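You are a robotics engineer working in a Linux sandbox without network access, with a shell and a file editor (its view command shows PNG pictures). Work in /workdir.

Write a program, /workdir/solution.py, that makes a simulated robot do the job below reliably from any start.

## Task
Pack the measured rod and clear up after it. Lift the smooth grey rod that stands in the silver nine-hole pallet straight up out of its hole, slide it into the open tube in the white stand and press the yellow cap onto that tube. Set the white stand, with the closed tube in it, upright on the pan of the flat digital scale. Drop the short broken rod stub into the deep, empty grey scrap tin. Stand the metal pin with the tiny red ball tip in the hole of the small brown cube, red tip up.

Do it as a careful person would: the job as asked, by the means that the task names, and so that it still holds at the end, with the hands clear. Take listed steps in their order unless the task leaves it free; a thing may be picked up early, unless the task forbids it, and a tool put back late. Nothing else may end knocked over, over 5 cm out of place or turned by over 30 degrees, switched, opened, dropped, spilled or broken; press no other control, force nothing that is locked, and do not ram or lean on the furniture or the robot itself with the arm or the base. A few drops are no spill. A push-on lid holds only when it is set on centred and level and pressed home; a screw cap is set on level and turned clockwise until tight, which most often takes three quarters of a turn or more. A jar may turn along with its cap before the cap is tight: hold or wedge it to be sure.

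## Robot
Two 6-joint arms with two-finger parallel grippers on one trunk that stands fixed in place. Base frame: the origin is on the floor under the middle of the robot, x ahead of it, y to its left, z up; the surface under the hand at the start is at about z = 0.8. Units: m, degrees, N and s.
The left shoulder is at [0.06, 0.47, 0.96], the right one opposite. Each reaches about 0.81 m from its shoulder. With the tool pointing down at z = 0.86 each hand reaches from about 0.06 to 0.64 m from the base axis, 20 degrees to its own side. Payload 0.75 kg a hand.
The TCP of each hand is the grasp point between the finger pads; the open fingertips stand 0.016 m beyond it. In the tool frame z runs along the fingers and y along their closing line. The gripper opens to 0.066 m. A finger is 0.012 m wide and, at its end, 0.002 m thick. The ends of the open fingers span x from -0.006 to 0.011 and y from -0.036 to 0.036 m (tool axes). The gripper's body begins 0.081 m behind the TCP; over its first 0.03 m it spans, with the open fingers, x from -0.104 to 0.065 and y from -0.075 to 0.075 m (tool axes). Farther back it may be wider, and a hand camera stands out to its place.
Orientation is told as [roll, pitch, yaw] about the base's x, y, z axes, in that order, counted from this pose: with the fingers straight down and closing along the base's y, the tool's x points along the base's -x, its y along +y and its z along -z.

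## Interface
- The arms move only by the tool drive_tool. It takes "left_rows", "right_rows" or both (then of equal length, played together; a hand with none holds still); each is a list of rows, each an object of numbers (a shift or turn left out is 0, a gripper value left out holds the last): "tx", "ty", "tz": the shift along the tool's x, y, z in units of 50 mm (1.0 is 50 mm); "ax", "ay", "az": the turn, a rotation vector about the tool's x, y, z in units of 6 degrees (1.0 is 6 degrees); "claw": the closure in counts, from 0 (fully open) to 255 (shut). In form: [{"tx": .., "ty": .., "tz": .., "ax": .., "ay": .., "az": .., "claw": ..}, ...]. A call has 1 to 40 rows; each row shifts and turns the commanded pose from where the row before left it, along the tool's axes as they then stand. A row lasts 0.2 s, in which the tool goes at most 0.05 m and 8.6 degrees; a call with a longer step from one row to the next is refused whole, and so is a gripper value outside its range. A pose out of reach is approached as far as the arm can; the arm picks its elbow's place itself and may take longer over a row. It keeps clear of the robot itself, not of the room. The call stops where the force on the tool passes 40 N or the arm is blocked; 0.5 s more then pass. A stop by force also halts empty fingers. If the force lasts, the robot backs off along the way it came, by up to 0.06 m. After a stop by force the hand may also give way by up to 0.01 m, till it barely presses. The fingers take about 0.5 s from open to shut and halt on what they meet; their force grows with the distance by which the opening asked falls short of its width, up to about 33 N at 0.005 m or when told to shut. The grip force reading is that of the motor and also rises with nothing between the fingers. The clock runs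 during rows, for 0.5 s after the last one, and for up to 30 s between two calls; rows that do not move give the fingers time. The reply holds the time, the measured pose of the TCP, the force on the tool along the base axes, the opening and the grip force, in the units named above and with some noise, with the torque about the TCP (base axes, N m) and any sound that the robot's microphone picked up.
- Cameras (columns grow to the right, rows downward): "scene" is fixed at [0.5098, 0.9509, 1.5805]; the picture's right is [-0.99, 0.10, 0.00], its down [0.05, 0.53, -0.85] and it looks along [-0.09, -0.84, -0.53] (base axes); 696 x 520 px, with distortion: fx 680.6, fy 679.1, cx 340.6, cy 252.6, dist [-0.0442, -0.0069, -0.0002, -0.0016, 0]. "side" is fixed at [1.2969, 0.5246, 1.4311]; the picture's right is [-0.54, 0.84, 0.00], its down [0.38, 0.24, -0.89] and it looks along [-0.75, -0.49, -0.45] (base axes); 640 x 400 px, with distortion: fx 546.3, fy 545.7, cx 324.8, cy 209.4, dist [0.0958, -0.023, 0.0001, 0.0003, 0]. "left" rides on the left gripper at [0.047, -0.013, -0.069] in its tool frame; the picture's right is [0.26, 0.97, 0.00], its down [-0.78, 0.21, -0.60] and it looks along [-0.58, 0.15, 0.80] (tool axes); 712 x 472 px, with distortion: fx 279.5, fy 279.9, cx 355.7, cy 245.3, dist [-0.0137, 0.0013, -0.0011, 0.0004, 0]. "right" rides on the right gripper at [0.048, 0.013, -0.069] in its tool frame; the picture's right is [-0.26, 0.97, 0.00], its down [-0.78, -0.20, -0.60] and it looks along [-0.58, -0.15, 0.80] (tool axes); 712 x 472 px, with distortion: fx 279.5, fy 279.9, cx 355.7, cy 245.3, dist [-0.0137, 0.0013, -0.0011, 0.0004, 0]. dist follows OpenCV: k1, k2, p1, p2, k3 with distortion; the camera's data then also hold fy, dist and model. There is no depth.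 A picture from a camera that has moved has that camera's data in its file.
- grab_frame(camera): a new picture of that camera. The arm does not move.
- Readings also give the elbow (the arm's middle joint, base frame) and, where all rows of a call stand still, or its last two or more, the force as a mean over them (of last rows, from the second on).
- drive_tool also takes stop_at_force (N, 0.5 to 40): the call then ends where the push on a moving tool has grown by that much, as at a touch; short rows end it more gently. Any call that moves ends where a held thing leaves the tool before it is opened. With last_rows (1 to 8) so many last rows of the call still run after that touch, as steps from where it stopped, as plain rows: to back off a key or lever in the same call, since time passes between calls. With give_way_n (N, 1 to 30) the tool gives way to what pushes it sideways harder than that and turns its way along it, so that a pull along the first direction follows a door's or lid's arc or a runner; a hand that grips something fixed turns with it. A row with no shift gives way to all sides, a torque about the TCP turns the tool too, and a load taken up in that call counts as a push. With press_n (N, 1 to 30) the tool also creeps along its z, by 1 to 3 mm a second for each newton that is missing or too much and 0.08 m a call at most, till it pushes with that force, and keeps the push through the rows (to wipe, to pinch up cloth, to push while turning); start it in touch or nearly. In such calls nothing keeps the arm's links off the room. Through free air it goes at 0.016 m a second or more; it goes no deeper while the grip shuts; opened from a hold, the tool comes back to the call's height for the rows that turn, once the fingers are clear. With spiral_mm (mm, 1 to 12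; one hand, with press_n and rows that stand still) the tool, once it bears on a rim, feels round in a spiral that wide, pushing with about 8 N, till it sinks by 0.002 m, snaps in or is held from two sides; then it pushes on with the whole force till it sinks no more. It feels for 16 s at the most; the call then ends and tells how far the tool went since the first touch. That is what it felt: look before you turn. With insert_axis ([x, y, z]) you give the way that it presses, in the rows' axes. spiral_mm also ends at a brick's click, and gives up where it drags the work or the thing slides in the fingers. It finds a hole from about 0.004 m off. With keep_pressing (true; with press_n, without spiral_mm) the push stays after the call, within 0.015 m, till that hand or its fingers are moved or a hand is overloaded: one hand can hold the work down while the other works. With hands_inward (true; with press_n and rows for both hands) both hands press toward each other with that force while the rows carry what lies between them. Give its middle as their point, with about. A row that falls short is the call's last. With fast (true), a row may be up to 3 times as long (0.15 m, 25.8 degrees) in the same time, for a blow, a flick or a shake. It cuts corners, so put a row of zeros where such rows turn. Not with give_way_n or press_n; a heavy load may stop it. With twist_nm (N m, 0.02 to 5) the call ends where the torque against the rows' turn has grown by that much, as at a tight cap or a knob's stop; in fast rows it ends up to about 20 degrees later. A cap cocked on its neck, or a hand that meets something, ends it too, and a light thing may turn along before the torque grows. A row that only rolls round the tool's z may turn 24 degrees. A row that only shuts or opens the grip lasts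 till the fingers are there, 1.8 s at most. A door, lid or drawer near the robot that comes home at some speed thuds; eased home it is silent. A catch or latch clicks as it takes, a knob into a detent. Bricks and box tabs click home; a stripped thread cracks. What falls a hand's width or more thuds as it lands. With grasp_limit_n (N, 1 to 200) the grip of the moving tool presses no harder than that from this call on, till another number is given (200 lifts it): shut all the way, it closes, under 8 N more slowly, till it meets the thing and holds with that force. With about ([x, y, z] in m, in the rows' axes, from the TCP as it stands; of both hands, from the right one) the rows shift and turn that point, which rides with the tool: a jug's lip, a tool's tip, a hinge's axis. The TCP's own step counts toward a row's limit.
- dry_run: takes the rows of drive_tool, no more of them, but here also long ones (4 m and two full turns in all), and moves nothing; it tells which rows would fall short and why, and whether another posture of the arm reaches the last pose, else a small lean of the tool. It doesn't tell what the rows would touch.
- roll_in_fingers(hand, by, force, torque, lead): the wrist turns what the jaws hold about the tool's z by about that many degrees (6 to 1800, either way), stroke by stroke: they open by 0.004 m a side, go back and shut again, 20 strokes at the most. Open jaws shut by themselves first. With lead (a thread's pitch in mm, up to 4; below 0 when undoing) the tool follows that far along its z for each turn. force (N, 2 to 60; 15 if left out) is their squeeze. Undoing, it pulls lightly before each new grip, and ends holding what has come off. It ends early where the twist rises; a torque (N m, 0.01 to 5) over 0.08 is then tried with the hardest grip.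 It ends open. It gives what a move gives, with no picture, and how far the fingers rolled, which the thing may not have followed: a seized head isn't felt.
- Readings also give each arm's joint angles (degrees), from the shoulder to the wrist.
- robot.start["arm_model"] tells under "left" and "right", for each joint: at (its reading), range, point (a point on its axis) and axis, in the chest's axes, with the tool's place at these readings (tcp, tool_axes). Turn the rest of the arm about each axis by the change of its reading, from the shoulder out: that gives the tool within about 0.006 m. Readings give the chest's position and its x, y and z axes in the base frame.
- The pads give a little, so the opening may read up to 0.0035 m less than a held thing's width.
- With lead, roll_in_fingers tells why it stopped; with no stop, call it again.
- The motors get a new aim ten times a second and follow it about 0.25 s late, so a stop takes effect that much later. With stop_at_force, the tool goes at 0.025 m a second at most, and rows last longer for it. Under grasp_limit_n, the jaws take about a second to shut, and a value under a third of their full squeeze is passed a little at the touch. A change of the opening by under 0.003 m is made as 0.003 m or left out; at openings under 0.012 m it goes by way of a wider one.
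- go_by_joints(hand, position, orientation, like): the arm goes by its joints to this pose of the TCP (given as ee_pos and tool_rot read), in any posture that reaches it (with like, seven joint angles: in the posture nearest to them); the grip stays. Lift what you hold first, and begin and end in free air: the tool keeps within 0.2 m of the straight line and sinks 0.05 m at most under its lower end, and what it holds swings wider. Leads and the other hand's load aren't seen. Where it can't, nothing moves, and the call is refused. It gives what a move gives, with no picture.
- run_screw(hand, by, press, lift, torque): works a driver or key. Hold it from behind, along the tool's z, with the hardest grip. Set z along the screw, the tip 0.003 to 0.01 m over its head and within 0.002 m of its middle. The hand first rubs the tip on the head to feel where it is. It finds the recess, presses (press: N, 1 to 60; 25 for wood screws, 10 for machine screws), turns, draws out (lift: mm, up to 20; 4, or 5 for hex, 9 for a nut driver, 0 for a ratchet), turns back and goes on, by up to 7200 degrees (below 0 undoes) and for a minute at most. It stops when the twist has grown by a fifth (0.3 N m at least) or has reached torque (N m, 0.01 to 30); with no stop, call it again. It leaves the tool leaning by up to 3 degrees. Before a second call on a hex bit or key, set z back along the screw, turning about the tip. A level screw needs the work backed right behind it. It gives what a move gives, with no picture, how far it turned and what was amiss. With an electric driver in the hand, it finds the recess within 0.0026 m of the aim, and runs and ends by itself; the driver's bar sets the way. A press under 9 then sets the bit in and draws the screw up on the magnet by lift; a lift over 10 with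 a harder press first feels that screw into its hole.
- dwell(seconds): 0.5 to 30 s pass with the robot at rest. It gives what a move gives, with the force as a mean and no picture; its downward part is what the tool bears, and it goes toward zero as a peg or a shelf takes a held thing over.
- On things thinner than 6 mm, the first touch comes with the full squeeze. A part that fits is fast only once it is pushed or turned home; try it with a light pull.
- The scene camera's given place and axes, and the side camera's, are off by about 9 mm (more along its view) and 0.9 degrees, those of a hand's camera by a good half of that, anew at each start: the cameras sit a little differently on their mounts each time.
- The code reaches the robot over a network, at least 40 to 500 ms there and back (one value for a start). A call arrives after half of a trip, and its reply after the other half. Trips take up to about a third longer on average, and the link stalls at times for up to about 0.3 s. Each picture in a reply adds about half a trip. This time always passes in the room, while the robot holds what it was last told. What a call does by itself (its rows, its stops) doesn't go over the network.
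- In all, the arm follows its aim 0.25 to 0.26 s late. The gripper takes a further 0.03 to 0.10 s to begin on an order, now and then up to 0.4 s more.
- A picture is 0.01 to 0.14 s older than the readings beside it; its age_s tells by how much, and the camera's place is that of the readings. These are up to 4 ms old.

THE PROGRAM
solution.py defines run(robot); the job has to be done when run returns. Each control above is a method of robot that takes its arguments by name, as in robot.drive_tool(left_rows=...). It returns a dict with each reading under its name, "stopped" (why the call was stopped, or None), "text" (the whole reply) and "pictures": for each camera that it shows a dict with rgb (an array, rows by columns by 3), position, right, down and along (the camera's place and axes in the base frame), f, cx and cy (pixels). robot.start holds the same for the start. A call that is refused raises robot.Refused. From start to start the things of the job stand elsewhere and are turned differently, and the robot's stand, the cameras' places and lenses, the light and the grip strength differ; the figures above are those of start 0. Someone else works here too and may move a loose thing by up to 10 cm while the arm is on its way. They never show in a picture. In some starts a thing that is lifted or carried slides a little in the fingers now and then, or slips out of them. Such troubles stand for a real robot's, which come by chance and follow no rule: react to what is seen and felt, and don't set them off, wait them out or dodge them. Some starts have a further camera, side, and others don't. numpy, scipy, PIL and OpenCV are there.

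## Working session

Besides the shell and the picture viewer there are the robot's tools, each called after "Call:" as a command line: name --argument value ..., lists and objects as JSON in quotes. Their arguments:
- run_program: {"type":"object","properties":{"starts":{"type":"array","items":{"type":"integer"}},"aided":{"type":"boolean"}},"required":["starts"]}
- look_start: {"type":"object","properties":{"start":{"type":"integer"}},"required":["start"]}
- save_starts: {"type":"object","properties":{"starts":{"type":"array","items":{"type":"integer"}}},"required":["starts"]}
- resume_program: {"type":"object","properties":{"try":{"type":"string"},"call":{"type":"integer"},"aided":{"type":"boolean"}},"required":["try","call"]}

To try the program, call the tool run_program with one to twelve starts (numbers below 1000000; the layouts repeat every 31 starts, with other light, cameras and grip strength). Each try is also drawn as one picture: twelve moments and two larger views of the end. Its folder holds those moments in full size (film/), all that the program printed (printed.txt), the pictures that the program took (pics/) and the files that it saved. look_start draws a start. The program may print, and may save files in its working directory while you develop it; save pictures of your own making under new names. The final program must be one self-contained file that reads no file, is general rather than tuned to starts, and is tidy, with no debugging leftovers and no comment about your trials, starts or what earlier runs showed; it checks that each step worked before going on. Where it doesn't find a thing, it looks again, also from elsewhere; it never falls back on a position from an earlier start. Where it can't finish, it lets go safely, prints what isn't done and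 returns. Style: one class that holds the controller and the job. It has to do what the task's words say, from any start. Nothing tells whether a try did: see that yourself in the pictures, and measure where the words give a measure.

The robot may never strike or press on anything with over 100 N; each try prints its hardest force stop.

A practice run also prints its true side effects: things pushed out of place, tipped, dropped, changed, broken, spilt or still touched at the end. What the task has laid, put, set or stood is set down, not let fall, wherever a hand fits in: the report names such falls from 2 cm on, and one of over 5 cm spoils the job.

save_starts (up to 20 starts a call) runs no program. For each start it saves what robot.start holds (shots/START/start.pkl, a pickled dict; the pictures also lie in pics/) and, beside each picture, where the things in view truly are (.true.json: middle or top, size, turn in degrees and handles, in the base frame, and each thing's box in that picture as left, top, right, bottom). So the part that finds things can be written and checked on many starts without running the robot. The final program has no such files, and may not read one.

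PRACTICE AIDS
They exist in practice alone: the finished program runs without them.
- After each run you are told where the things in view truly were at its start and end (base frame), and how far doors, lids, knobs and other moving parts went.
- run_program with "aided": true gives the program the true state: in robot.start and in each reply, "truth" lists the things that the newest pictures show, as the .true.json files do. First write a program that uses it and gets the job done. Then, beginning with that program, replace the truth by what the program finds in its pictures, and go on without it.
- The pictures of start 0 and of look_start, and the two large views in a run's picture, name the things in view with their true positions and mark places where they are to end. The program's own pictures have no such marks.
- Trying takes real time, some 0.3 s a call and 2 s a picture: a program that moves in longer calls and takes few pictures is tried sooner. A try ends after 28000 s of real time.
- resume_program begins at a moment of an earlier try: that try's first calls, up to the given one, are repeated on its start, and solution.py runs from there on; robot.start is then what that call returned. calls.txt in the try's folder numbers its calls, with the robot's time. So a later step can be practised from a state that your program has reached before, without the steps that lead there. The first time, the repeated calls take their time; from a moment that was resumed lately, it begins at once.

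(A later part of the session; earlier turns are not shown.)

```bash
cd /workdir; wc -l src/*.py; cat src/60_job.py
```

```text
  190 src/10_base.py
  160 src/20_shapes.py
  230 src/30_vision.py
  392 src/40_model.py
  335 src/50_move.py
  400 src/60_job.py
    4 src/90_run.py
 1711 total

    # ------------------------------------------------------------ handling

    def round_grips(self, name):
        """The grips on a round thing as it rests, each with the pose of the hand in the thing's axes."""
        pose, thing, heights = self.pose(name), SHAPES[name], HOLDS[name].heights
        floor = carry(pose, thing.solids[0].points)[:, 2].min()
        if abs(pose[2, 2]) > 0.95:
            heights = [heights[0] if pose[2, 2] > 0 else thing.top - heights[0]]
            angles = grid(range(0, 360, 15), 0, range(5, 55, 5)) * DEG
        else:
            angles = grid(np.arctan2(pose[1, 2], pose[0, 2]) / DEG + [0, 180], range(-24, 25, 12), range(-55, 60, 5)) * DEG
        grips = []
        for height, (heading, roll, lean), gap in itertools.product(heights, angles, (OPENINGS[name], thing.width + 9)):
            hand = shift(*carry(pose, height * UP)) @ turn(z=heading) @ turn(x=roll) @ pointing(0, lean) @ shift(*-PAD)
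            # Close to the floor, a thing is taken with the very tips of the fingers.
            sunk = floor + 1 + abs(roll) * gap / 2 - carry(hand, TOES)[:, 2].min()
            grips.append(Record(pose=invert(pose) @ hand @ shift(z=min(0, sunk / hand[2, 2])), height=height, gap=gap,
                                cost=lean ** 2 + 80 * roll ** 2 + 2 * (gap < OPENINGS[name])))
        return grips

    def grips(self, name):
        """The grips on a thing. The stand is taken by its long sides, a little behind the tube."""
        if name != "stand":
            return self.round_grips(name)
        return [Record(pose=turn(z=end) @ shift(-back, 0, height) @ pointing(0, lean * DEG) @ shift(*-PAD),
                       gap=OPENINGS[name], cost=((lean - 35) / 20) ** 2 + ((back - 12) / 10) ** 2 + (height - 26) / 4)
                for end, lean, back, height in grid((0, np.pi), range(35, 60, 5), (15, 22, 30), (26, 36))]

    def apt_grips(self, name):
        """Those of the grips with which a thing can be brought into its seat."""
        if name not in SEATS:
            return self.grips(name)
        hold, grips = HOLDS[name], self.grips(name)
        for grip in grips:
            lean = np.arctan2(-grip.pose[2, 0], -grip.pose[2, 2]) / DEG
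            grip.cost += ((lean - hold.lean) / 15) ** 2 + ((grip.height - hold.heights[0]) / 10) ** 2
        return [grip for grip in grips if grip.cost < 13 and grip.height > hold.heights[0] - 13]

    def round_goals(self, name, height):
        """For a grip: a cost and the hand's poses (upright and tipped) with the thing's foot at a height in its seat."""
        def goals(grip):
            poses = [shift(*self.top(TARGETS[name])[:2], height) @ turn(z=yaw * DEG) @ grip for yaw in range(0, 360, 15)]
            return [(0, pose, pose @ shift(z=-15) @ turn(y=ROUTES[name][0][2] * DEG)) for pose in poses]

        return goals

    def resting_goals(self, name):
        """The same for setting a thing down on the bare bench, between the other things and toward its target."""
        obstacles = KDTree(self.skin(self.others(name))[:, :2])
        corners = [self.pose(other)[:2, 3] for other in self.others(name) if self.nodes[other].parent is None]
        places = [place for ends in itertools.combinations(corners, 2) for place in np.linspace(*ends, 13)]
        places = np.reshape([place for place in places if self.support(place) == 0], (-1, 2))
        rests = []
        for rest, yaw in itertools.product([UPRIGHT] if name == "stand" else [UPRIGHT, LYING], range(0, 360, 30)):
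            pose = turn(z=yaw * DEG) @ resting(name, rest, 6)
            rooms = obstacles.query(places[:, None] + carry(pose, SHAPES[name].skin[::3])[:, :2])[0].min(1)
            # A thing that has to lie is handiest with its top toward the robot.
            costs = 200 / (rooms + 1) + length(places - self.top(TARGETS[name])[:2]) / 70 + lies(pose) * (5 + 3 * pose[0, 2])
            rests += [(costs[best], shift(*places[best]) @ pose) for best in np.argsort(costs)[:40:13] if rooms[best] > 10]
        return lambda grip: [(cost, pose @ turn(z=-np.arctan2(grip[1, 2], grip[0, 2])) @ grip) for cost, pose in rests]

    def best_goal(self, hand, name, goals):
        """The cost and the pose of the best among goals for a hand that carries a thing."""
        obstacles = self.skin(self.others(name))
        ranked = [(cost + max(clumsiness(self.joints_for(hand, pose)) for pose in poses), poses) for cost, *poses in goals]
        best = np.inf, None
        for cost, poses in sorted(ranked, key=first):
            if cost >= best[0]:
                break
            cost += max(self.crowding(pose, OPENINGS[name], obstacles) for pose in poses)
            best = min(best, (cost, poses[0]), key=first)
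        return best

    def plan(self, name, grips, goals):
        """Choose the hand and the grip that best take a thing to one of its goals. Where none can, the hand is None."""
        start, obstacles = self.pose(name), self.skin(self.others(name))
        picks = [(grip.cost + clumsiness(self.joints_for(hand, start @ grip.pose)), hand, grip)
                 for hand in HANDS for grip in grips]
        best, weighed = Record(cost=np.inf, hand=None), 0
        for cost, hand, grip in sorted(picks, key=first):
            if cost >= best.cost or weighed > 100:
                break
            cost += self.crowding(shift(z=3 * lies(start)) @ start @ grip.pose, grip.gap, obstacles)
            if cost < best.cost:
                cost += self.best_goal(hand, name, goals(grip.pose))[0]
                weighed += cost < TIGHT
            if cost < best.cost:
                best = Record(cost=cost, hand=hand, grip=grip)
        return best

    def apt_plan(self, name, goals):
        """The plan that takes a thing to its target; of a rod that lies, either end may become the top."""
        plan = self.plan(name, self.apt_grips(name), goals)
        if name == "rod" and lies(self.pose(name)):
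            before = self.snapshot()
            self.reverse(name)
            other = self.plan(name, self.apt_grips(name), goals)
            if other.cost < plan.cost:
                return other
            self.restore(before)
        return plan

    def pick(self, name, plan, lift):
        """Take a thing and lift it straight up. Gives the hand that holds it."""
        require(plan.hand, f"no hand can take the {name}")
        hand, grip = plan.hand, plan.grip

        def above(height):
            return shift(z=height) @ self.pose(name) @ grip.pose

        clear = max(30, self.skin([name])[:, 2].max() + 30 - above(0)[2, 3])
        self.approach(hand, name, lambda: above(clear), grip.gap)
        self.steer(hand, above(clear - 10), within=2)
        self.slide(hand, above(9), -UP, 8, within=3)
        self.watch(hand, name)
        if lies(self.pose(name)):
            self.slide(hand, above(3), -UP, 3, give=6, within=1)
            reached = self.slide(hand, above(-4), -UP, 1.5, give=3) < 7
            # Fingers that close on a slant have to keep bearing down, to stay on the floor.
            if abs(self.pose(hand)[2, 1]) < 0.1:
                self.relax(hand)
        else:
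            reached = self.slide(hand, above(0), -UP, 3, give=10, within=1) < 3
        require(reached, f"the fingers did not get down to the {name}")
        self.drive(hand, [], 0)
        if not -4 < self.gap(hand) - SHAPES[name].width < 2:
            self.drive(hand, [], grip.gap)
            raise RuntimeError(f"the fingers missed the {name}")
        self.centre_in_hand(hand, name)
        self.look(hand)
        require(self.rise(hand, lift), f"the {name} did not come up")
        return hand

    def take(self, name, goals, lift):
        """Pick up a thing, unless it is held already. One that lies too awkwardly is set down anew instead."""
        if self.nodes[name].parent not in HANDS:
            self.put_down()
            plan = self.apt_plan(name, goals)
            if plan.cost > TIGHT:
                self.relocate(name)
                plan = self.apt_plan(name, goals)
                detour = self.plan(name, self.grips(name), self.resting_goals(name))
                if detour.cost + TIGHT / 2 < plan.cost:
                    self.pick(name, detour, lift)
                    self.put_down()
                    raise RuntimeError(f"the {name} had to be set down anew for a better grip")
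            self.pick(name, plan, lift)
        return self.nodes[name].parent

    def centre_in_hand(self, hand, name):
        """The shut fingers have drawn a thing's axis into the plane between them."""
        self.attach(name, hand)
        self.loosen(name, np.array([0.5, 3, 0.5, 3 * DEG, 0.7 * DEG, 3 * DEG]), self.pose(hand))
        view = self.nodes[name].pose
        points = np.array([[0, 0, 0], UP * SHAPES[name].top] + [[50, 0, 0]] * (SHAPES[name].period > 0))
        slopes = np.c_[np.tile(view[1, :3], (len(points), 1)), np.cross(points, view[1, :3])] / 0.3
        self.correct(hand, name, Record(view=view, weight=slopes.T @ slopes, pull=slopes.T @ carry(view, points)[:, 1] / -0.3))

    def foot(self, name):
        """Where a held thing's foot is in the hand."""
        return self.nodes[name].pose[:3, 3]

    def aiming(self, hand, name, goals):
        """Choose how a hand holds a thing over its target.

        Gives a function for the hand's pose by the height of the thing's foot, its offset and a turn about it.
        """
        target = TARGETS[name]
        goal = self.best_goal(hand, name, goals(self.pose(hand, name)))[1]
        require(goal is not None, f"the {target} is out of reach")
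        seat = shift(*-self.top(target)) @ goal @ self.pose(name, hand)

        def aim(height, offset=np.zeros(3), tip=np.zeros(3)):
            foot = (self.top(target) + seat[:3, 3]) * [1, 1, 0] + height * UP + offset
            return shift(*foot) @ turn(*tip) @ frame(seat[:3, :3]) @ self.pose(hand, name)

        return aim

    def enter(self, hand, name, aim):
        """Lead the held thing past the rim of its seat and right it; gives whether it went in."""
        route, target = ROUTES[name], TARGETS[name]
        rim = SHAPES[target].top
        way = unit(aim(rim)[:3, :3] @ (self.foot(name) - self.nodes[hand + " camera"].pose[:3, 3]) * [1, 1, 0])

        def at(past, over, tip):
            return aim(rim + over, past * way, np.cross(UP, way) * tip * DEG)

        def height():
            return self.pose(name)[2, 3] - rim

        self.steer(hand, at(*route[0]), self.foot(name), 1.5)
        self.slide(hand, at(*route[1]), direction(at(*route[0]), at(*route[1])), 3, self.foot(name), 10, 1.5)
        self.watch(hand, target)
        for before, after in zip(route[1:], route[2:]):
            if height() > before[1] + 5.5:
                break
            if after[2] == before[2]:
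                self.slide(hand, at(*after), direction(at(*before), at(*after)), 1.5, self.foot(name), 5, 0.7)
            else:
                self.glide(hand, at(*after), stride=1)
        self.watch(hand, target)
        if target in SEATS:
            self.seat(target)
        if height() < 0.6 * route[-1][1] or name == "cap" and self.snapped:
            return True
        self.rise(hand, route[0][1] - height())
        self.watch(hand, target)
        return False

    def insert(self, name, goals, lift):
        """Take a thing to its seat and into its mouth. Gives the hand, and its pose by the height of the foot."""
        target = TARGETS[name]
        hand = self.take(name, goals, lift)
        aim = self.aiming(hand, name, goals)
        self.approach(hand, target, lambda: aim(SHAPES[target].top + ROUTES[name][0][1] + 14))
        require(any(self.enter(hand, name, aim) for _ in range(3)), f"the {name} did not get past the rim of the {target}")
        return hand, aim

    def release(self, hand, name, retreat):
        """Let go of a thing, and draw the hand away."""
        self.relax(hand)
        self.attach(name, None)
        self.loosen(name, spread(1.5, 3, 2, 1))
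        self.drive(hand, [], OPENINGS[name])
        self.glide(hand, shift(z=retreat) @ self.pose(hand) @ shift(z=-retreat / 2))

    def check(self, hand, name):
        """Look at a thing that a hand has just let go of."""
        if not self.shows(self.look(hand, name), name):
            self.relocate(name)

    def put_down(self):
        """Set whatever a hand holds down on the bench."""
        for hand in HANDS:
            for name in self.riders(hand)[:1]:
                goal = self.best_goal(hand, name, self.resting_goals(name)(self.pose(hand, name)))[1]
                require(goal is not None, f"there is no room to put the {name} down")
                self.go(hand, shift(z=25) @ goal)
                self.steer(hand, shift(z=12) @ goal, within=3)
                self.slide(hand, goal, -UP, 5, within=2)
                self.slide(hand, shift(z=-20) @ goal, -UP, 2, give=5)
                rest = shift(z=-6) @ goal @ self.pose(name, hand)
                self.release(hand, name, 50)
                self.put(name, None, rest, spread(0.3, 0.3, 0.3, 0.3))
                self.unsettle(name, 0.5)
                self.check(hand, name)

    # ------------------------------------------------------------ the steps

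    def pack_rod(self):
        self.need("rod", "stand", "tube")
        hand, aim = self.insert("rod", self.round_goals("rod", 28), 26)
        toe = carry(self.pose(hand), TOES)[:, 2].min()
        low = max(TUBE_FLOOR, self.pose("rod")[2, 3] - toe + TUBE_TOP + 3)
        self.slide(hand, aim(low), -UP, 10, self.foot("rod"), give=14, within=2)
        require(self.pose("rod")[2, 3] < STAND_TOP + 15, "the rod stuck in the tube")
        self.release(hand, "rod", 30)
        self.seat("rod")
        self.check(hand, "rod")

    def orient_cap(self):
        """Look at an end of the cap: the open one is darker inside than on its rim."""
        if picture := self.confirm("cap", self.pose("cap")[:3, 2]):
            view = self.pose("cap", picture.camera)
            top_shows = view[:3, 2] @ carry(view, UP * CAP_HEIGHT / 2) < 0
            rings = np.array([circle(radius, z=CAP_HEIGHT * top_shows) for radius in (10.7, 7.5)])
            rim, inside = sample(picture, linear_light, project(picture, carry(view, rings)))[..., 0]
            if (np.mean(inside < 0.8 * rim) > 0.5) == top_shows:
                self.reverse("cap")

    def cap_tube(self):
        self.need("cap", "rod")
        if self.nodes["cap"].parent is None:
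            self.orient_cap()
        goals = self.round_goals("cap", TUBE_TOP)
        if self.nodes["cap"].parent == "tube" and self.pose("cap")[2, 3] < TUBE_TOP - 2.5:
            hand = self.take("cap", goals, 0)
        else:
            hand = self.insert("cap", goals, 5)[0]
        push = self.top("tube") - 19 * UP - self.pose("cap")[:3, 3]
        self.slide(hand, shift(*push) @ self.pose(hand), -UP, 3, self.foot("cap"), give=45)
        self.presses += 1
        self.release(hand, "cap", 30)
        self.seat("cap")
        self.check(hand, "cap")

    def scale_in_view(self):
        """Whether the scene camera sees the scale where the model has it."""
        fit = self.observe(self.photograph("scene"), "scale")
        return bool(fit) and fit.match >= MATCH

    def weigh_stand(self):
        def goals(grip):
            pan = self.pose("scale") @ PAN
            return [((x * x + y * y) / 20 ** 2 + 2 * np.sin(2 * yaw * DEG) ** 2, pan @ shift(x, y) @ turn(z=yaw * DEG) @ grip)
                    for x in (-20, -10, 0) for y in (-20, -10, 0, 10, 20) for yaw in range(0, 360, 15)]

        self.put_down()
        self.need("cap", "scale")
        self.relocate("scale")
        self.park("left")
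        watched = self.scale_in_view()
        hand = self.take("stand", goals, 8)
        aim = self.aiming(hand, "stand", goals)
        self.go(hand, aim(SCALE_TOP + 30))
        # The stand hides most of the scale from the hand's own camera.
        require("scale" in self.look(hand, "stand").seen or not watched or self.scale_in_view(), "the scale has been moved")
        self.steer(hand, aim(SCALE_TOP + 16), self.foot("stand"), 3)
        self.slide(hand, aim(SCALE_TOP + 4), -UP, 5, self.foot("stand"), within=2)
        self.slide(hand, aim(SCALE_TOP - 10), -UP, 3, self.foot("stand"), give=8)
        require(abs(self.pose("stand")[2, 3] - SCALE_TOP) < 8, "the stand did not come to rest on the pan")
        self.release(hand, "stand", 65)
        self.seat("tube")
        self.check(hand, "stand")

    def scrap_stub(self):
        def goals(_):
            return [((height - 55) / 5, self.pose("tin") @ shift(z=height) @ pointing(heading * DEG, lean * DEG) @ shift(-2))
                    for height in (55, 65, 75) for heading in range(0, 360, 30) for lean in (0, 15, 30)]

        self.need("stub", "tin")
        hand = self.take("stub", goals, 5)
        aim = self.aiming(hand, "stub", goals)
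        low = (self.best_goal(hand, "stub", goals(None))[1] @ self.pose("stub", hand))[2, 3]
        self.approach(hand, "tin", lambda: aim(TIN_TOP + 30))
        self.steer(hand, aim(TIN_TOP + 10), self.foot("stub"), 3)
        require(self.slide(hand, aim(low), -UP, 12, within=3) < 12, "the stub did not get down into the tin")
        self.put("stub", None, self.pose("tin") @ resting("stub", LYING, TIN_FLOOR), np.zeros(6))
        self.nodes["stub"].known = False
        self.drive(hand, [], 22)
        self.glide(hand, shift(z=50) @ self.pose(hand))
        pictures = []
        for distance in (170, 200, 230, 180, 210):
            pictures += self.look_at(self.top("tin"), distance, pictures[-1:], ["tin", "stub"])
            if len(pictures) > 1 and self.find(pictures, "stub", [(LYING, TIN_FLOOR), (UPRIGHT, TIN_FLOOR)]):
                return
        self.search("stub")

    def stand_pin(self):
        self.need("pin", "cube")
        hand = self.insert("pin", self.round_goals("pin", CUBE_FLOOR + 5), 8)[0]
        down = shift(z=CUBE_FLOOR + 1 - self.pose("pin")[2, 3])
        self.slide(hand, down @ self.pose(hand), -UP, 5, self.foot("pin"), give=10, within=1.5)
        require(self.pose("pin")[2, 3] < CUBE_TOP - 15, "the pin stuck in the cube")
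        self.release(hand, "pin", 45)
        self.seat("pin")
        self.check(hand, "pin")

    def done(self, name):
        """Whether a thing has been seen in its final place."""
        if name not in self.known():
            return False
        node = self.nodes[name]
        if name == "stub":
            return self.support(self.top(name)) == TIN_FLOOR
        if name == "stand":
            place = invert(PAN) @ self.pose(name, "scale")
            return length(place[:2, 3]) < 36 and abs(place[2, 3]) < 4 and tilt(place) < 4 * DEG
        fast = name != "cap" or self.snapped or self.presses >= 3
        return fast and node.parent == SEATS[name][0] and node.pose[2, 3] < SEATS[name][1] + 2

    def attempt(self, step, name=None):
        """Carry out a step until it has got a thing to its place, or else until it has run through once.

        After every three setbacks, what is in hand is set down and taken anew.
        """
        for count in range(ATTEMPTS):
            if self.done(name):
                break
            try:
                if count % 3 == 0:
                    self.put_down()
                step()
                if name is None:
                    break
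            except (RuntimeError, self.robot.Refused) as setback:
                print(f"Setback: {setback}.")
        return self.done(name)

    def withdraw(self):
        self.put_down()
        for hand in HANDS:
            self.park(hand)

    def work(self):
        """Do the steps, look over the packed tube, and make good in a second round what is still amiss."""
        self.attempt(self.survey)
        for last_round in (False, True):
            for name, step in (("rod", self.pack_rod), ("cap", self.cap_tube), ("stand", self.weigh_stand)):
                if not self.attempt(step, name):
                    break
            self.attempt(self.scrap_stub, "stub")
            self.attempt(self.stand_pin, "pin")
            if self.done("stand") and not last_round:
                self.attempt(lambda: self.relocate("cap"))
        self.attempt(self.withdraw)
        for name, target in TARGETS.items():
            if not self.done(name):
                print(f"Not done: the {name} has not been seen in its place at the {target}.")
```

```bash
cd /workdir; cat src/40_model.py
```

```text
# ---------------------------------------------------------------- the job

OPEN = 66.0
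# The right arm's base fixes where the model's bench lies and how it is turned.
BASE_DOUBT = {"right": spread(0.1, 4, 0.5, 0.01), "left": spread(8, 4, 0.5, 1)}
JOINT_DOUBT = np.array([0.01, 0.6, 0.6, 3, 2, 2.5]) * DEG
PLAY = spread(0.3, 0.3, 0.07, 0.07)
# A joint sags past its command by SAG. It sticks until it is wound up by STICK, and creeps in over CREEP seconds.
SAG = np.array([0.0, 0.6, 0.0, 0.0, 0.15, 0.0]) * DEG
STICK = np.array([0.16, 1.05, 0.36, 0.18, 0.2, 0.18]) * DEG
NOTICE = np.array([0.06, 0.15, 0.1, 0.2, 0.1, 0.2]) * DEG
CREEP = np.array([12.0, 40.0, 8.0, 10.0, 8.0, 10.0])
CRUISE = 180.0
SIGHT_LINE = unit(np.array([0.0, -0.45, 1.0]))
WORK_AREA = np.array([[200, -580], [760, 420]])
PAD, TOES = np.array([1.0, 0.0, 4.0]), np.array([[-4.0, 0.0, 16.0], [8.5, 0.0, 16.0]])
ATTEMPTS = 10
# The cost of a pose in which the hand may brush against something; such a pose is the last resort.
TIGHT = 100.0
# Where each thing is to go, and how wide the fingers open for it.
TARGETS = {"rod": "tube", "cap": "tube", "stand": "scale", "stub": "tin", "pin": "cube"}
OPENINGS = {"rod": 34.0, "cap": 48.0, "stand": 60.0, "stub": 30.0, "pin": 26.0}
# The heights over its foot at which a round thing can be gripped, the best one first, and the hand's best lean to it.
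HOLDS = {
    "rod": Record(heights=(84, 92, 72, 50, 28, 12), lean=30),
    "cap": Record(heights=(18, 13), lean=22),
    "stub": Record(heights=(18, 12)),
    "pin": Record(heights=(44, 54, 63, 30, 12), lean=45),
}
# What a thing sits in or on when it is in its place, and the height of its foot there.
SEATS = {"tube": ("stand", 0.0), "rod": ("tube", TUBE_FLOOR), "cap": ("tube", CAP_HOME), "pin": ("cube", CUBE_FLOOR)}
# A thing enters its seat tipped by some degrees, so that one edge catches first, and about along the camera's line of
# sight, on which its place is known least. Its foot's route is in (mm past the middle, mm over the rim, tip).
ROUTES = {
    "rod": [(-8, 22, 0), (-3.6, 10, 0), (1.3, -4, 0), (1, -11, 0)],
    "cap": [(-1, 25, -16), (-1.5, 12, -16), (-4.5, 6, -16), (-2.5, 1, -16), (1.5, -0.8, -16), (2.5, -1.5, -9),
            (4, -3.3, -9), (4.5, -4.2, 0), (5, -5.5, 0)],
    "pin": [(-15, 21, 19), (-7.5, 10, 19), (-3, 3.5, 19), (1.7, -1.5, 19), (2.7, -3.2, 0), (2.2, -11, 0)],
}
SURVEY = [(460, -330), (460, -450), (330, -330), (460, -200), (340, -100), (580, -130), (560, 30), (400, 100)]
UPRIGHT, LYING, UPSIDE_DOWN = turn(), turn(y=np.pi / 2), turn(y=np.pi)
# The ways in which the small things may rest, each with the height of what they rest on.
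LEANING = [(turn(y=82 * DEG), PALLET_TOP)] + [(turn(y=angle * DEG), 0.0) for angle in (79, 68, 59, 52, 46, 40, 35, 29, 21)]
RESTS = {
    "rod": [(rest, floor) for rest in (LYING, UPRIGHT) for floor in (0.0, SCALE_TOP, PALLET_TOP)] + LEANING,
    "pin": [(LYING, floor) for floor in (PALLET_TOP, 0.0, SCALE_TOP)] + [(UPRIGHT, 0.0)] + LEANING
           + [(rest @ UPSIDE_DOWN, floor) for rest, floor in LEANING],
    "cap": [(rest, floor) for floor in (0.0, SCALE_TOP, STAND_TOP) for rest in (UPRIGHT, LYING, UPSIDE_DOWN)],
    "stub": [(rest, floor) for floor in (0.0, TIN_FLOOR, SCALE_TOP) for rest in (UPRIGHT, LYING)],
    "stand": [(UPRIGHT, floor) for floor in (0.0, SCALE_TOP)],
    "tube": [],
}


class Packer:
    """The controller and the job."""

    def __init__(self, robot):
        self.robot = robot
        self.reply = robot.start
        self.links = {hand: read_links(robot.start, hand) for hand in HANDS}
        self.command = {hand: read_pose(robot.start, hand) for hand in HANDS}
        self.windup = {hand: np.zeros(6) for hand in HANDS}
        self.searches = dict.fromkeys(SHAPES, 0)
        self.presses, self.snapped = 0, False
        self.album, self.homes = [], {}
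        self.nodes = {}
        self.covariance = np.zeros((0, 0))
        for hand in HANDS:
            shoulder = shift(*self.links[hand][0])
            mount = invert(self.command[hand]) @ read_camera(robot.start["pictures"][hand])
            self.add_node(hand + " base", None, shoulder, BASE_DOUBT[hand])
            self.add_node(hand + " arm", hand + " base", invert(shoulder), JOINT_DOUBT)
            self.nodes[hand + " arm"].joints = self.joints(hand)
            self.add_node(hand, hand + " arm", np.eye(4), PLAY)
            self.add_node(hand + " camera", hand, mount, spread(3.5, 5, 0.5, 0.5))
        self.add_node("scene camera", None, read_camera(robot.start["pictures"]["scene"]), spread(12, 20, 1.2, 1.2))
        for name in SHAPES:
            self.add_node(name, None, shift(*WORK_AREA.mean(0)), np.zeros(6))
        self.lenses = {hand: self.label(develop(robot.start["pictures"][hand]), hand) for hand in HANDS}

    # ------------------------------------------------------------ the model

    def add_node(self, name, parent, pose, deviations):
        span = slice(len(self.covariance), len(self.covariance) + 6)
        self.nodes[name] = Record(parent=parent, pose=pose, span=span, known=False, joints=None, offsets=np.zeros(6))
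        self.covariance = np.pad(self.covariance, (0, 6))
        self.covariance[span, span] = np.diag(deviations ** 2)

    def chain(self, name):
        """A node's pose over the bench, and the step that each unknown of the model gives it."""
        if name is None:
            return np.eye(4), np.zeros((6, len(self.covariance)))
        node = self.nodes[name]
        pose, steps = self.chain(node.parent)
        pose = pose @ node.pose
        steps[:, node.span] = adjoint(pose)
        if node.joints is not None:
            tool, by_joint = forward(self.links[name.split()[0]], node.joints + node.offsets)
            steps[:, node.span] @= by_joint
            pose = pose @ tool
        return pose, steps

    def relative(self, origin, name):
        """The same for a node as seen from another one, with the steps in its own axes."""
        (base, base_steps), (pose, steps) = self.chain(origin), self.chain(name)
        return invert(base) @ pose, adjoint(invert(pose)) @ (steps - base_steps)

    def pose(self, name, origin=None):
        return invert(self.chain(origin)[0]) @ self.chain(name)[0]

    def top(self, name):
        return carry(self.pose(name), UP * SHAPES[name].top)

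    def middle(self, name):
        return carry(self.pose(name), UP * SHAPES[name].top * (0.5 if tilt(self.pose(name)) > 0.3 else 1))

    def lineage(self, name):
        """A thing, after the things that carry it."""
        return self.lineage(self.nodes[name].parent) + [name] if name in SHAPES else []

    def known(self):
        return [name for name in SHAPES if all(self.nodes[each].known for each in self.lineage(name))]

    def riders(self, name):
        """The known things that move with a node."""
        direct = [other for other in self.known() if self.nodes[other].parent == name]
        return direct + [rider for other in direct for rider in self.riders(other)]

    def put(self, name, parent, pose, deviations):
        """Begin anew with a thing, at a pose in its parent's axes."""
        node = self.nodes[name]
        node.parent, node.pose, node.known = parent, pose, True
        self.covariance[node.span] = self.covariance[:, node.span] = 0
        self.loosen(name, deviations)

    def seat(self, name):
        """Take a thing to be in its seat."""
        parent, height = SEATS[name]
        self.put(name, parent, shift(z=height), spread(0.7, 3 if name == "cap" else 0.3, 0.7, 1))

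    def reverse(self, name):
        """Take a loose thing to be the other way round."""
        self.put(name, None, self.pose(name) @ shift(z=SHAPES[name].top) @ UPSIDE_DOWN, spread(1.5, 0.5, 0.5, 2))

    def others(self, name):
        """The known things that don't move with a node."""
        return [other for other in self.known() if other != name and other not in self.riders(name)]

    def loosen(self, name, deviations, about=None):
        """Allow for a thing having moved, in the axes of the pose about (else upright ones at its foot)."""
        pose, span = self.pose(name), self.nodes[name].span
        steps = adjoint(invert(pose) @ (shift(*pose[:3, 3]) if about is None else about)) * deviations
        self.covariance[span, span] += steps @ steps.T

    def attach(self, name, parent):
        """From now on a thing moves with another node."""
        node = self.nodes[name]
        change = np.eye(len(self.covariance))
        node.pose, change[node.span] = self.relative(parent, name)
        node.parent = parent
        self.covariance = change @ self.covariance @ change.T

    def assume(self, postures):
        """Set the arms' readings. What was learnt about an arm's play fades as its posture changes."""
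        for hand, joints in postures.items():
            arm, play = self.nodes[hand + " arm"], self.nodes[hand]
            kept = np.exp(-length(joints - arm.joints) / (20 * DEG))
            arm.joints = joints
            play.pose = from_step(kept * to_step(play.pose))
            self.covariance[play.span] *= kept
            self.covariance[:, play.span] *= kept
            self.covariance[play.span, play.span] += (1 - kept ** 2) * np.diag(PLAY ** 2)

    def correct(self, origin, name, fit):
        """Take in a measurement of a thing's pose as seen from another node (an iterated Kalman step)."""
        taken = np.zeros(len(self.covariance))
        for _ in range(3):
            view, steps = self.relative(origin, name)
            shared = self.covariance @ steps.T
            gain = shared @ np.linalg.inv(np.eye(6) + fit.weight @ steps @ shared)
            change = gain @ (fit.pull + fit.weight @ (to_step(invert(view) @ fit.view) + steps @ taken)) - taken
            taken += change
            for node in self.nodes.values():
                if node.joints is None:
                    node.pose = node.pose @ from_step(change[node.span])
                else:
                    node.offsets = node.offsets + change[node.span]
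        self.covariance = self.covariance - gain @ fit.weight @ shared.T
        self.covariance = (self.covariance + self.covariance.T) / 2

    def snapshot(self):
        return copy.deepcopy((self.nodes, self.covariance))

    def restore(self, snapshot):
        self.nodes, self.covariance = copy.deepcopy(snapshot)

    # ------------------------------------------------------------ seeing

    def blockers(self, picture, name, bench):
        """The bodies that may hide a thing, as planes in the axes of a camera that sees the bench at a pose."""
        bodies = [(bench @ self.pose(other), [part, *SHAPES[other].mouths], 0.7)
                  for other in self.known() if other != name for part in SHAPES[other].solids]
        if picture.source in HANDS:
            gap = picture.gap + 15 * (self.nodes[name].parent == picture.source)
            bodies += [(invert(self.nodes[picture.camera].pose), [part], 1.5) for part in fingers(gap)]
        else:
            bodies += [(bench @ self.pose(hand), [part], 5) for hand in HANDS for part in fingers(self.gap(hand)) + PALM]
        return [[carry_planes(pose, part.planes + [0, 0, 0, margin]) for part in parts] for pose, parts, margin in bodies]

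    def appearance(self, name, pose):
        """The shape that a thing shows at a pose."""
        if name == "pin" and self.nodes[name].parent in HANDS:
            return HELD_PIN
        if name == "stand" or abs(pose[2, 2]) < 0.7 and self.nodes[name].parent is None:
            return LOOKS.get((name, self.support(carry(pose, UP * SHAPES[name].top / 2), name)), SHAPES[name])
        return SHAPES[name]

    def marks_in_sight(self, picture, name, view):
        """The marks of a thing that a picture shows if it has the pose view, and their share."""
        marks = outline(self.appearance(name, self.pose(name)), view, 3 / picture.focal[0])
        seen = in_sight(picture, carry(view, marks[:, :3]), self.blockers(picture, name, view @ invert(self.pose(name))))
        return marks[seen], worth(marks) @ seen if seen.sum() >= 12 else 0.0

    def observe(self, picture, name):
        """Correct the model by where a picture shows a thing. Gives the fit, or None if it can't be seen."""
        self.assume(picture.joints)
        believed, steps = self.relative(picture.camera, name)
        doubt = steps @ self.covariance @ steps.T
        doubt += FIT_SLACK + 0.003 * np.diag(np.diag(doubt))
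        marks, shown = self.marks_in_sight(picture, name, believed)
        if shown < 0.25:
            return None
        view = scan(picture, marks, believed, doubt)
        marks, shown = self.marks_in_sight(picture, name, view)
        if shown < 0.25:
            return None
        fit = fit_outline(picture, self.appearance(name, self.pose(name)), marks, view, believed, doubt)
        fit.shown = shown
        if fit.match >= MATCH:
            self.correct(picture.camera, name, fit)
        return fit

    def unsettle(self, name, extent):
        """Allow for a thing having slid in the fingers, or having been pushed where it stands."""
        parent = self.nodes[name].parent
        if parent in HANDS:
            self.loosen(name, np.array([1, 0.1, 1, 0.1 * DEG, 5 * DEG, 0.1 * DEG]) * extent, self.pose(parent) @ shift(*PAD))
            self.loosen(name, spread(0, 5, 0, 0) * extent, self.pose(name))
        elif parent is None:
            self.loosen(name, spread(7 * extent, 0.2, 0.1, 5 * extent))
        else:
            self.loosen(name, spread(0.6, 0.5, 2, 0))

    def track(self, picture, name):
        """Observe a thing, and take it as shifted only if the picture clearly says so."""
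        before = self.snapshot()
        still = self.observe(picture, name)
        if still is None:
            return None
        unmoved = self.snapshot()
        for extent in (1, 2.5) if still.match < MATCH else (1,):
            self.restore(before)
            self.unsettle(name, extent)
            moved = self.observe(picture, name)
            if moved and moved.match >= max(MATCH + 0.1 * (extent > 1), still.match + (0.1 if still.surprise < 8 else -0.05)):
                return moved
        self.restore(unmoved)
        return still

    def label(self, picture, source):
        """Note on a picture where it was taken from."""
        picture.source, picture.camera, picture.joints = source, source + " camera", {}
        picture.eye = self.pose(picture.camera)[:3, 3]
        if source in HANDS:
            picture.joints, picture.gap = {source: self.joints(source)}, self.gap(source)
        return picture

    def photograph(self, source):
        return self.label(develop(self.robot.grab_frame(camera=source)["pictures"][source]), source)

    def look(self, hand, *watched):
        """Take a picture and follow every known thing in it; the watched ones may have been shifted."""
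        picture = self.photograph(hand)
        watched = dict.fromkeys(each for name in watched for each in self.lineage(name) if each in self.known())
        fits = {name: self.observe(picture, name) for name in self.known() if name not in watched}
        fits.update({name: self.track(picture, name) for name in watched})
        picture.fits = {name: fit for name, fit in fits.items() if fit}
        picture.seen = {name for name, fit in picture.fits.items() if fit.match >= MATCH}
        return picture

    def explain(self, picture):
        """Blank out the outlines of the known things, for a search of a picture."""
        self.assume(picture.joints)
        mask = np.ones(picture.size[::-1], np.uint8)
        for name in self.known():
            view = self.pose(name, picture.camera)
            columns, rows = np.rint(project(picture, carry(view, self.marks_in_sight(picture, name, view)[0][:, :3]))).T
            mask[rows.astype(int), columns.astype(int)] = 0
        picture.unexplained = cv2.erode(mask, np.ones((7, 7)))

    def bench_map(self, pictures, name, level, cell):
        """The pictures' edges, laid over one another on a level above the bench."""
        ticks = [np.arange(low, high, cell) for low, high in WORK_AREA.T]
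        cells = grid(*ticks, level).reshape(len(ticks[0]), -1, 3)
        total, weights = 0, 0
        for picture in pictures:
            self.assume(picture.joints)
            camera = self.pose(picture.camera)
            points = carry(invert(camera), cells)
            coarse = points[2::4, 2::4]
            seen = in_sight(picture, coarse.reshape(-1, 3), self.blockers(picture, name, invert(camera)))
            steepness = (camera[2, 3] - level) / length(coarse)
            weight = cv2.resize(seen.reshape(steepness.shape) * (steepness > 0.45) * steepness ** 2, cells.shape[1::-1])
            total = total + weight * edge_map(picture, points, SHAPES[name].parts[0].tint)
            weights = weights + weight
        return total / (weights + 0.3)

    def support(self, point, without=None):
        """The height of the surface under a point."""
        floors = {"pallet": PALLET_TOP, "stand": STAND_TOP, "scale": SCALE_TOP, "tin": TIN_FLOOR}
        tops = [floor for name, floor in floors.items() if self.nodes[name].known and name != without
                and outside(SHAPES[name].solids[0].planes, carry(invert(self.pose(name)), [[*point[:2], 14]]))[0] < 0]
        return max(tops, default=0.0)

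    def overlaps(self, name, pose):
        """Whether a thing at a pose would lie inside another one."""
        core = carry(pose, np.linspace(0.2, 0.8, 7)[:, None] * UP * SHAPES[name].top)
        return any(outside(SHAPES[other].solids[0].planes, carry(invert(self.pose(other)), core)).min() < 0
                   for other in self.others(name) if not SHAPES[other].mouths)

    def guesses(self, pictures, name, rest, floor):
        """Poses at which a thing may rest on a level: rest turns it onto the side that is down."""
        thing, rest = SHAPES[name], resting(name, rest, floor)
        cell = 2.5 if thing.width > 30 else 1.5
        marks = outline(self.appearance(name, rest), turn(x=np.pi) @ shift(z=-5000) @ rest, cell / 5000)
        heights = carry(rest, marks[:, :3] * (UP if thing.period == 0 else 1))[:, 2]
        levels, layers = np.unique(max(heights) + 8 * np.rint((heights - max(heights)) / 8), return_inverse=True)
        fields = [self.bench_map(pictures, name, level, cell) for level in levels]
        marks[:, :3], marks[:, 3:6] = carry(rest, marks[:, :3]), marks[:, 3:6] @ rest[:3, :3].T
        yaws = np.arange(0, (thing.period if stands(rest) else 360) * DEG + 1e-6, 3 * cell / length(marks[:, :2]).max())
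        poses = []
        for _, row, column, yaw in best_places(fields, layers, cell, marks, yaws):
            place = WORK_AREA[0] + cell * np.array([row, column])
            pose = shift(*place) @ turn(z=yaw) @ rest
            if self.support(place) == floor and not self.overlaps(name, pose):
                poses.append(pose)
        return poses[:4]

    def options(self, pictures, name, rests):
        """Where a thing may be, as lists of (parent, pose, deviations); the usual places come first."""
        snug = spread(0.6, 0.3, 0.6, 1)
        if name == "rod" and "pallet" in self.known():
            yield [("pallet", shift(x, y, PALLET_HOLE_FLOOR), snug) for x, y in PALLET_HOLES]
        across = 25 if len(pictures) == 1 else 4
        for rest, floor in rests:
            doubt = spread(across, 4, 4, 4) if 0.01 < abs(rest[2, 2]) < 0.999 else spread(across, 0.2, 0.1, 4)
            yield [(None, pose, doubt) for pose in self.guesses(pictures, name, rest, floor)]
        parent, height = SEATS.get(name, (None, 0))
        if parent in self.known():
            yield [(parent, shift(z=level), snug) for level in [height] + [TUBE_TOP] * (name == "cap")]

    def evidence(self, pictures, name):
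        """How well pictures bear out a thing's place; below zero, they speak against it."""
        return sum(fit.shown * (fit.match - 0.5) for picture in pictures if (fit := self.observe(picture, name)))

    def is_scenery(self, name):
        """Whether the survey already showed what is now taken for a thing, when the thing itself was elsewhere."""
        return length(self.middle(name) - self.homes[name]) > 20 and self.evidence(self.album, name) > 0

    def find(self, pictures, name, rests=None):
        """Search pictures for a thing, and adopt the place that they bear out best."""
        self.attach(name, None)
        self.nodes[name].known = False
        before = best = self.snapshot()
        for picture in pictures:
            self.explain(picture)
        most = 0.0
        for options in self.options(pictures, name, rests or RESTS.get(name, [(UPRIGHT, 0.0)])):
            for parent, pose, deviations in options:
                self.put(name, parent, pose, deviations)
                # A guess that is free to tip finds edges more easily, and needs more of them.
                evidence, found = self.evidence(pictures, name) - 0.3 - 3 * deviations[3], self.snapshot()
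                if evidence > most and not (name in self.homes and self.is_scenery(name)):
                    most, best = evidence, found
                self.restore(before)
            if most > 0.2 * len(pictures) * (name in self.homes):
                break
        self.restore(best)
        self.assume({hand: self.joints(hand) for hand in HANDS})
        return most > 0
```

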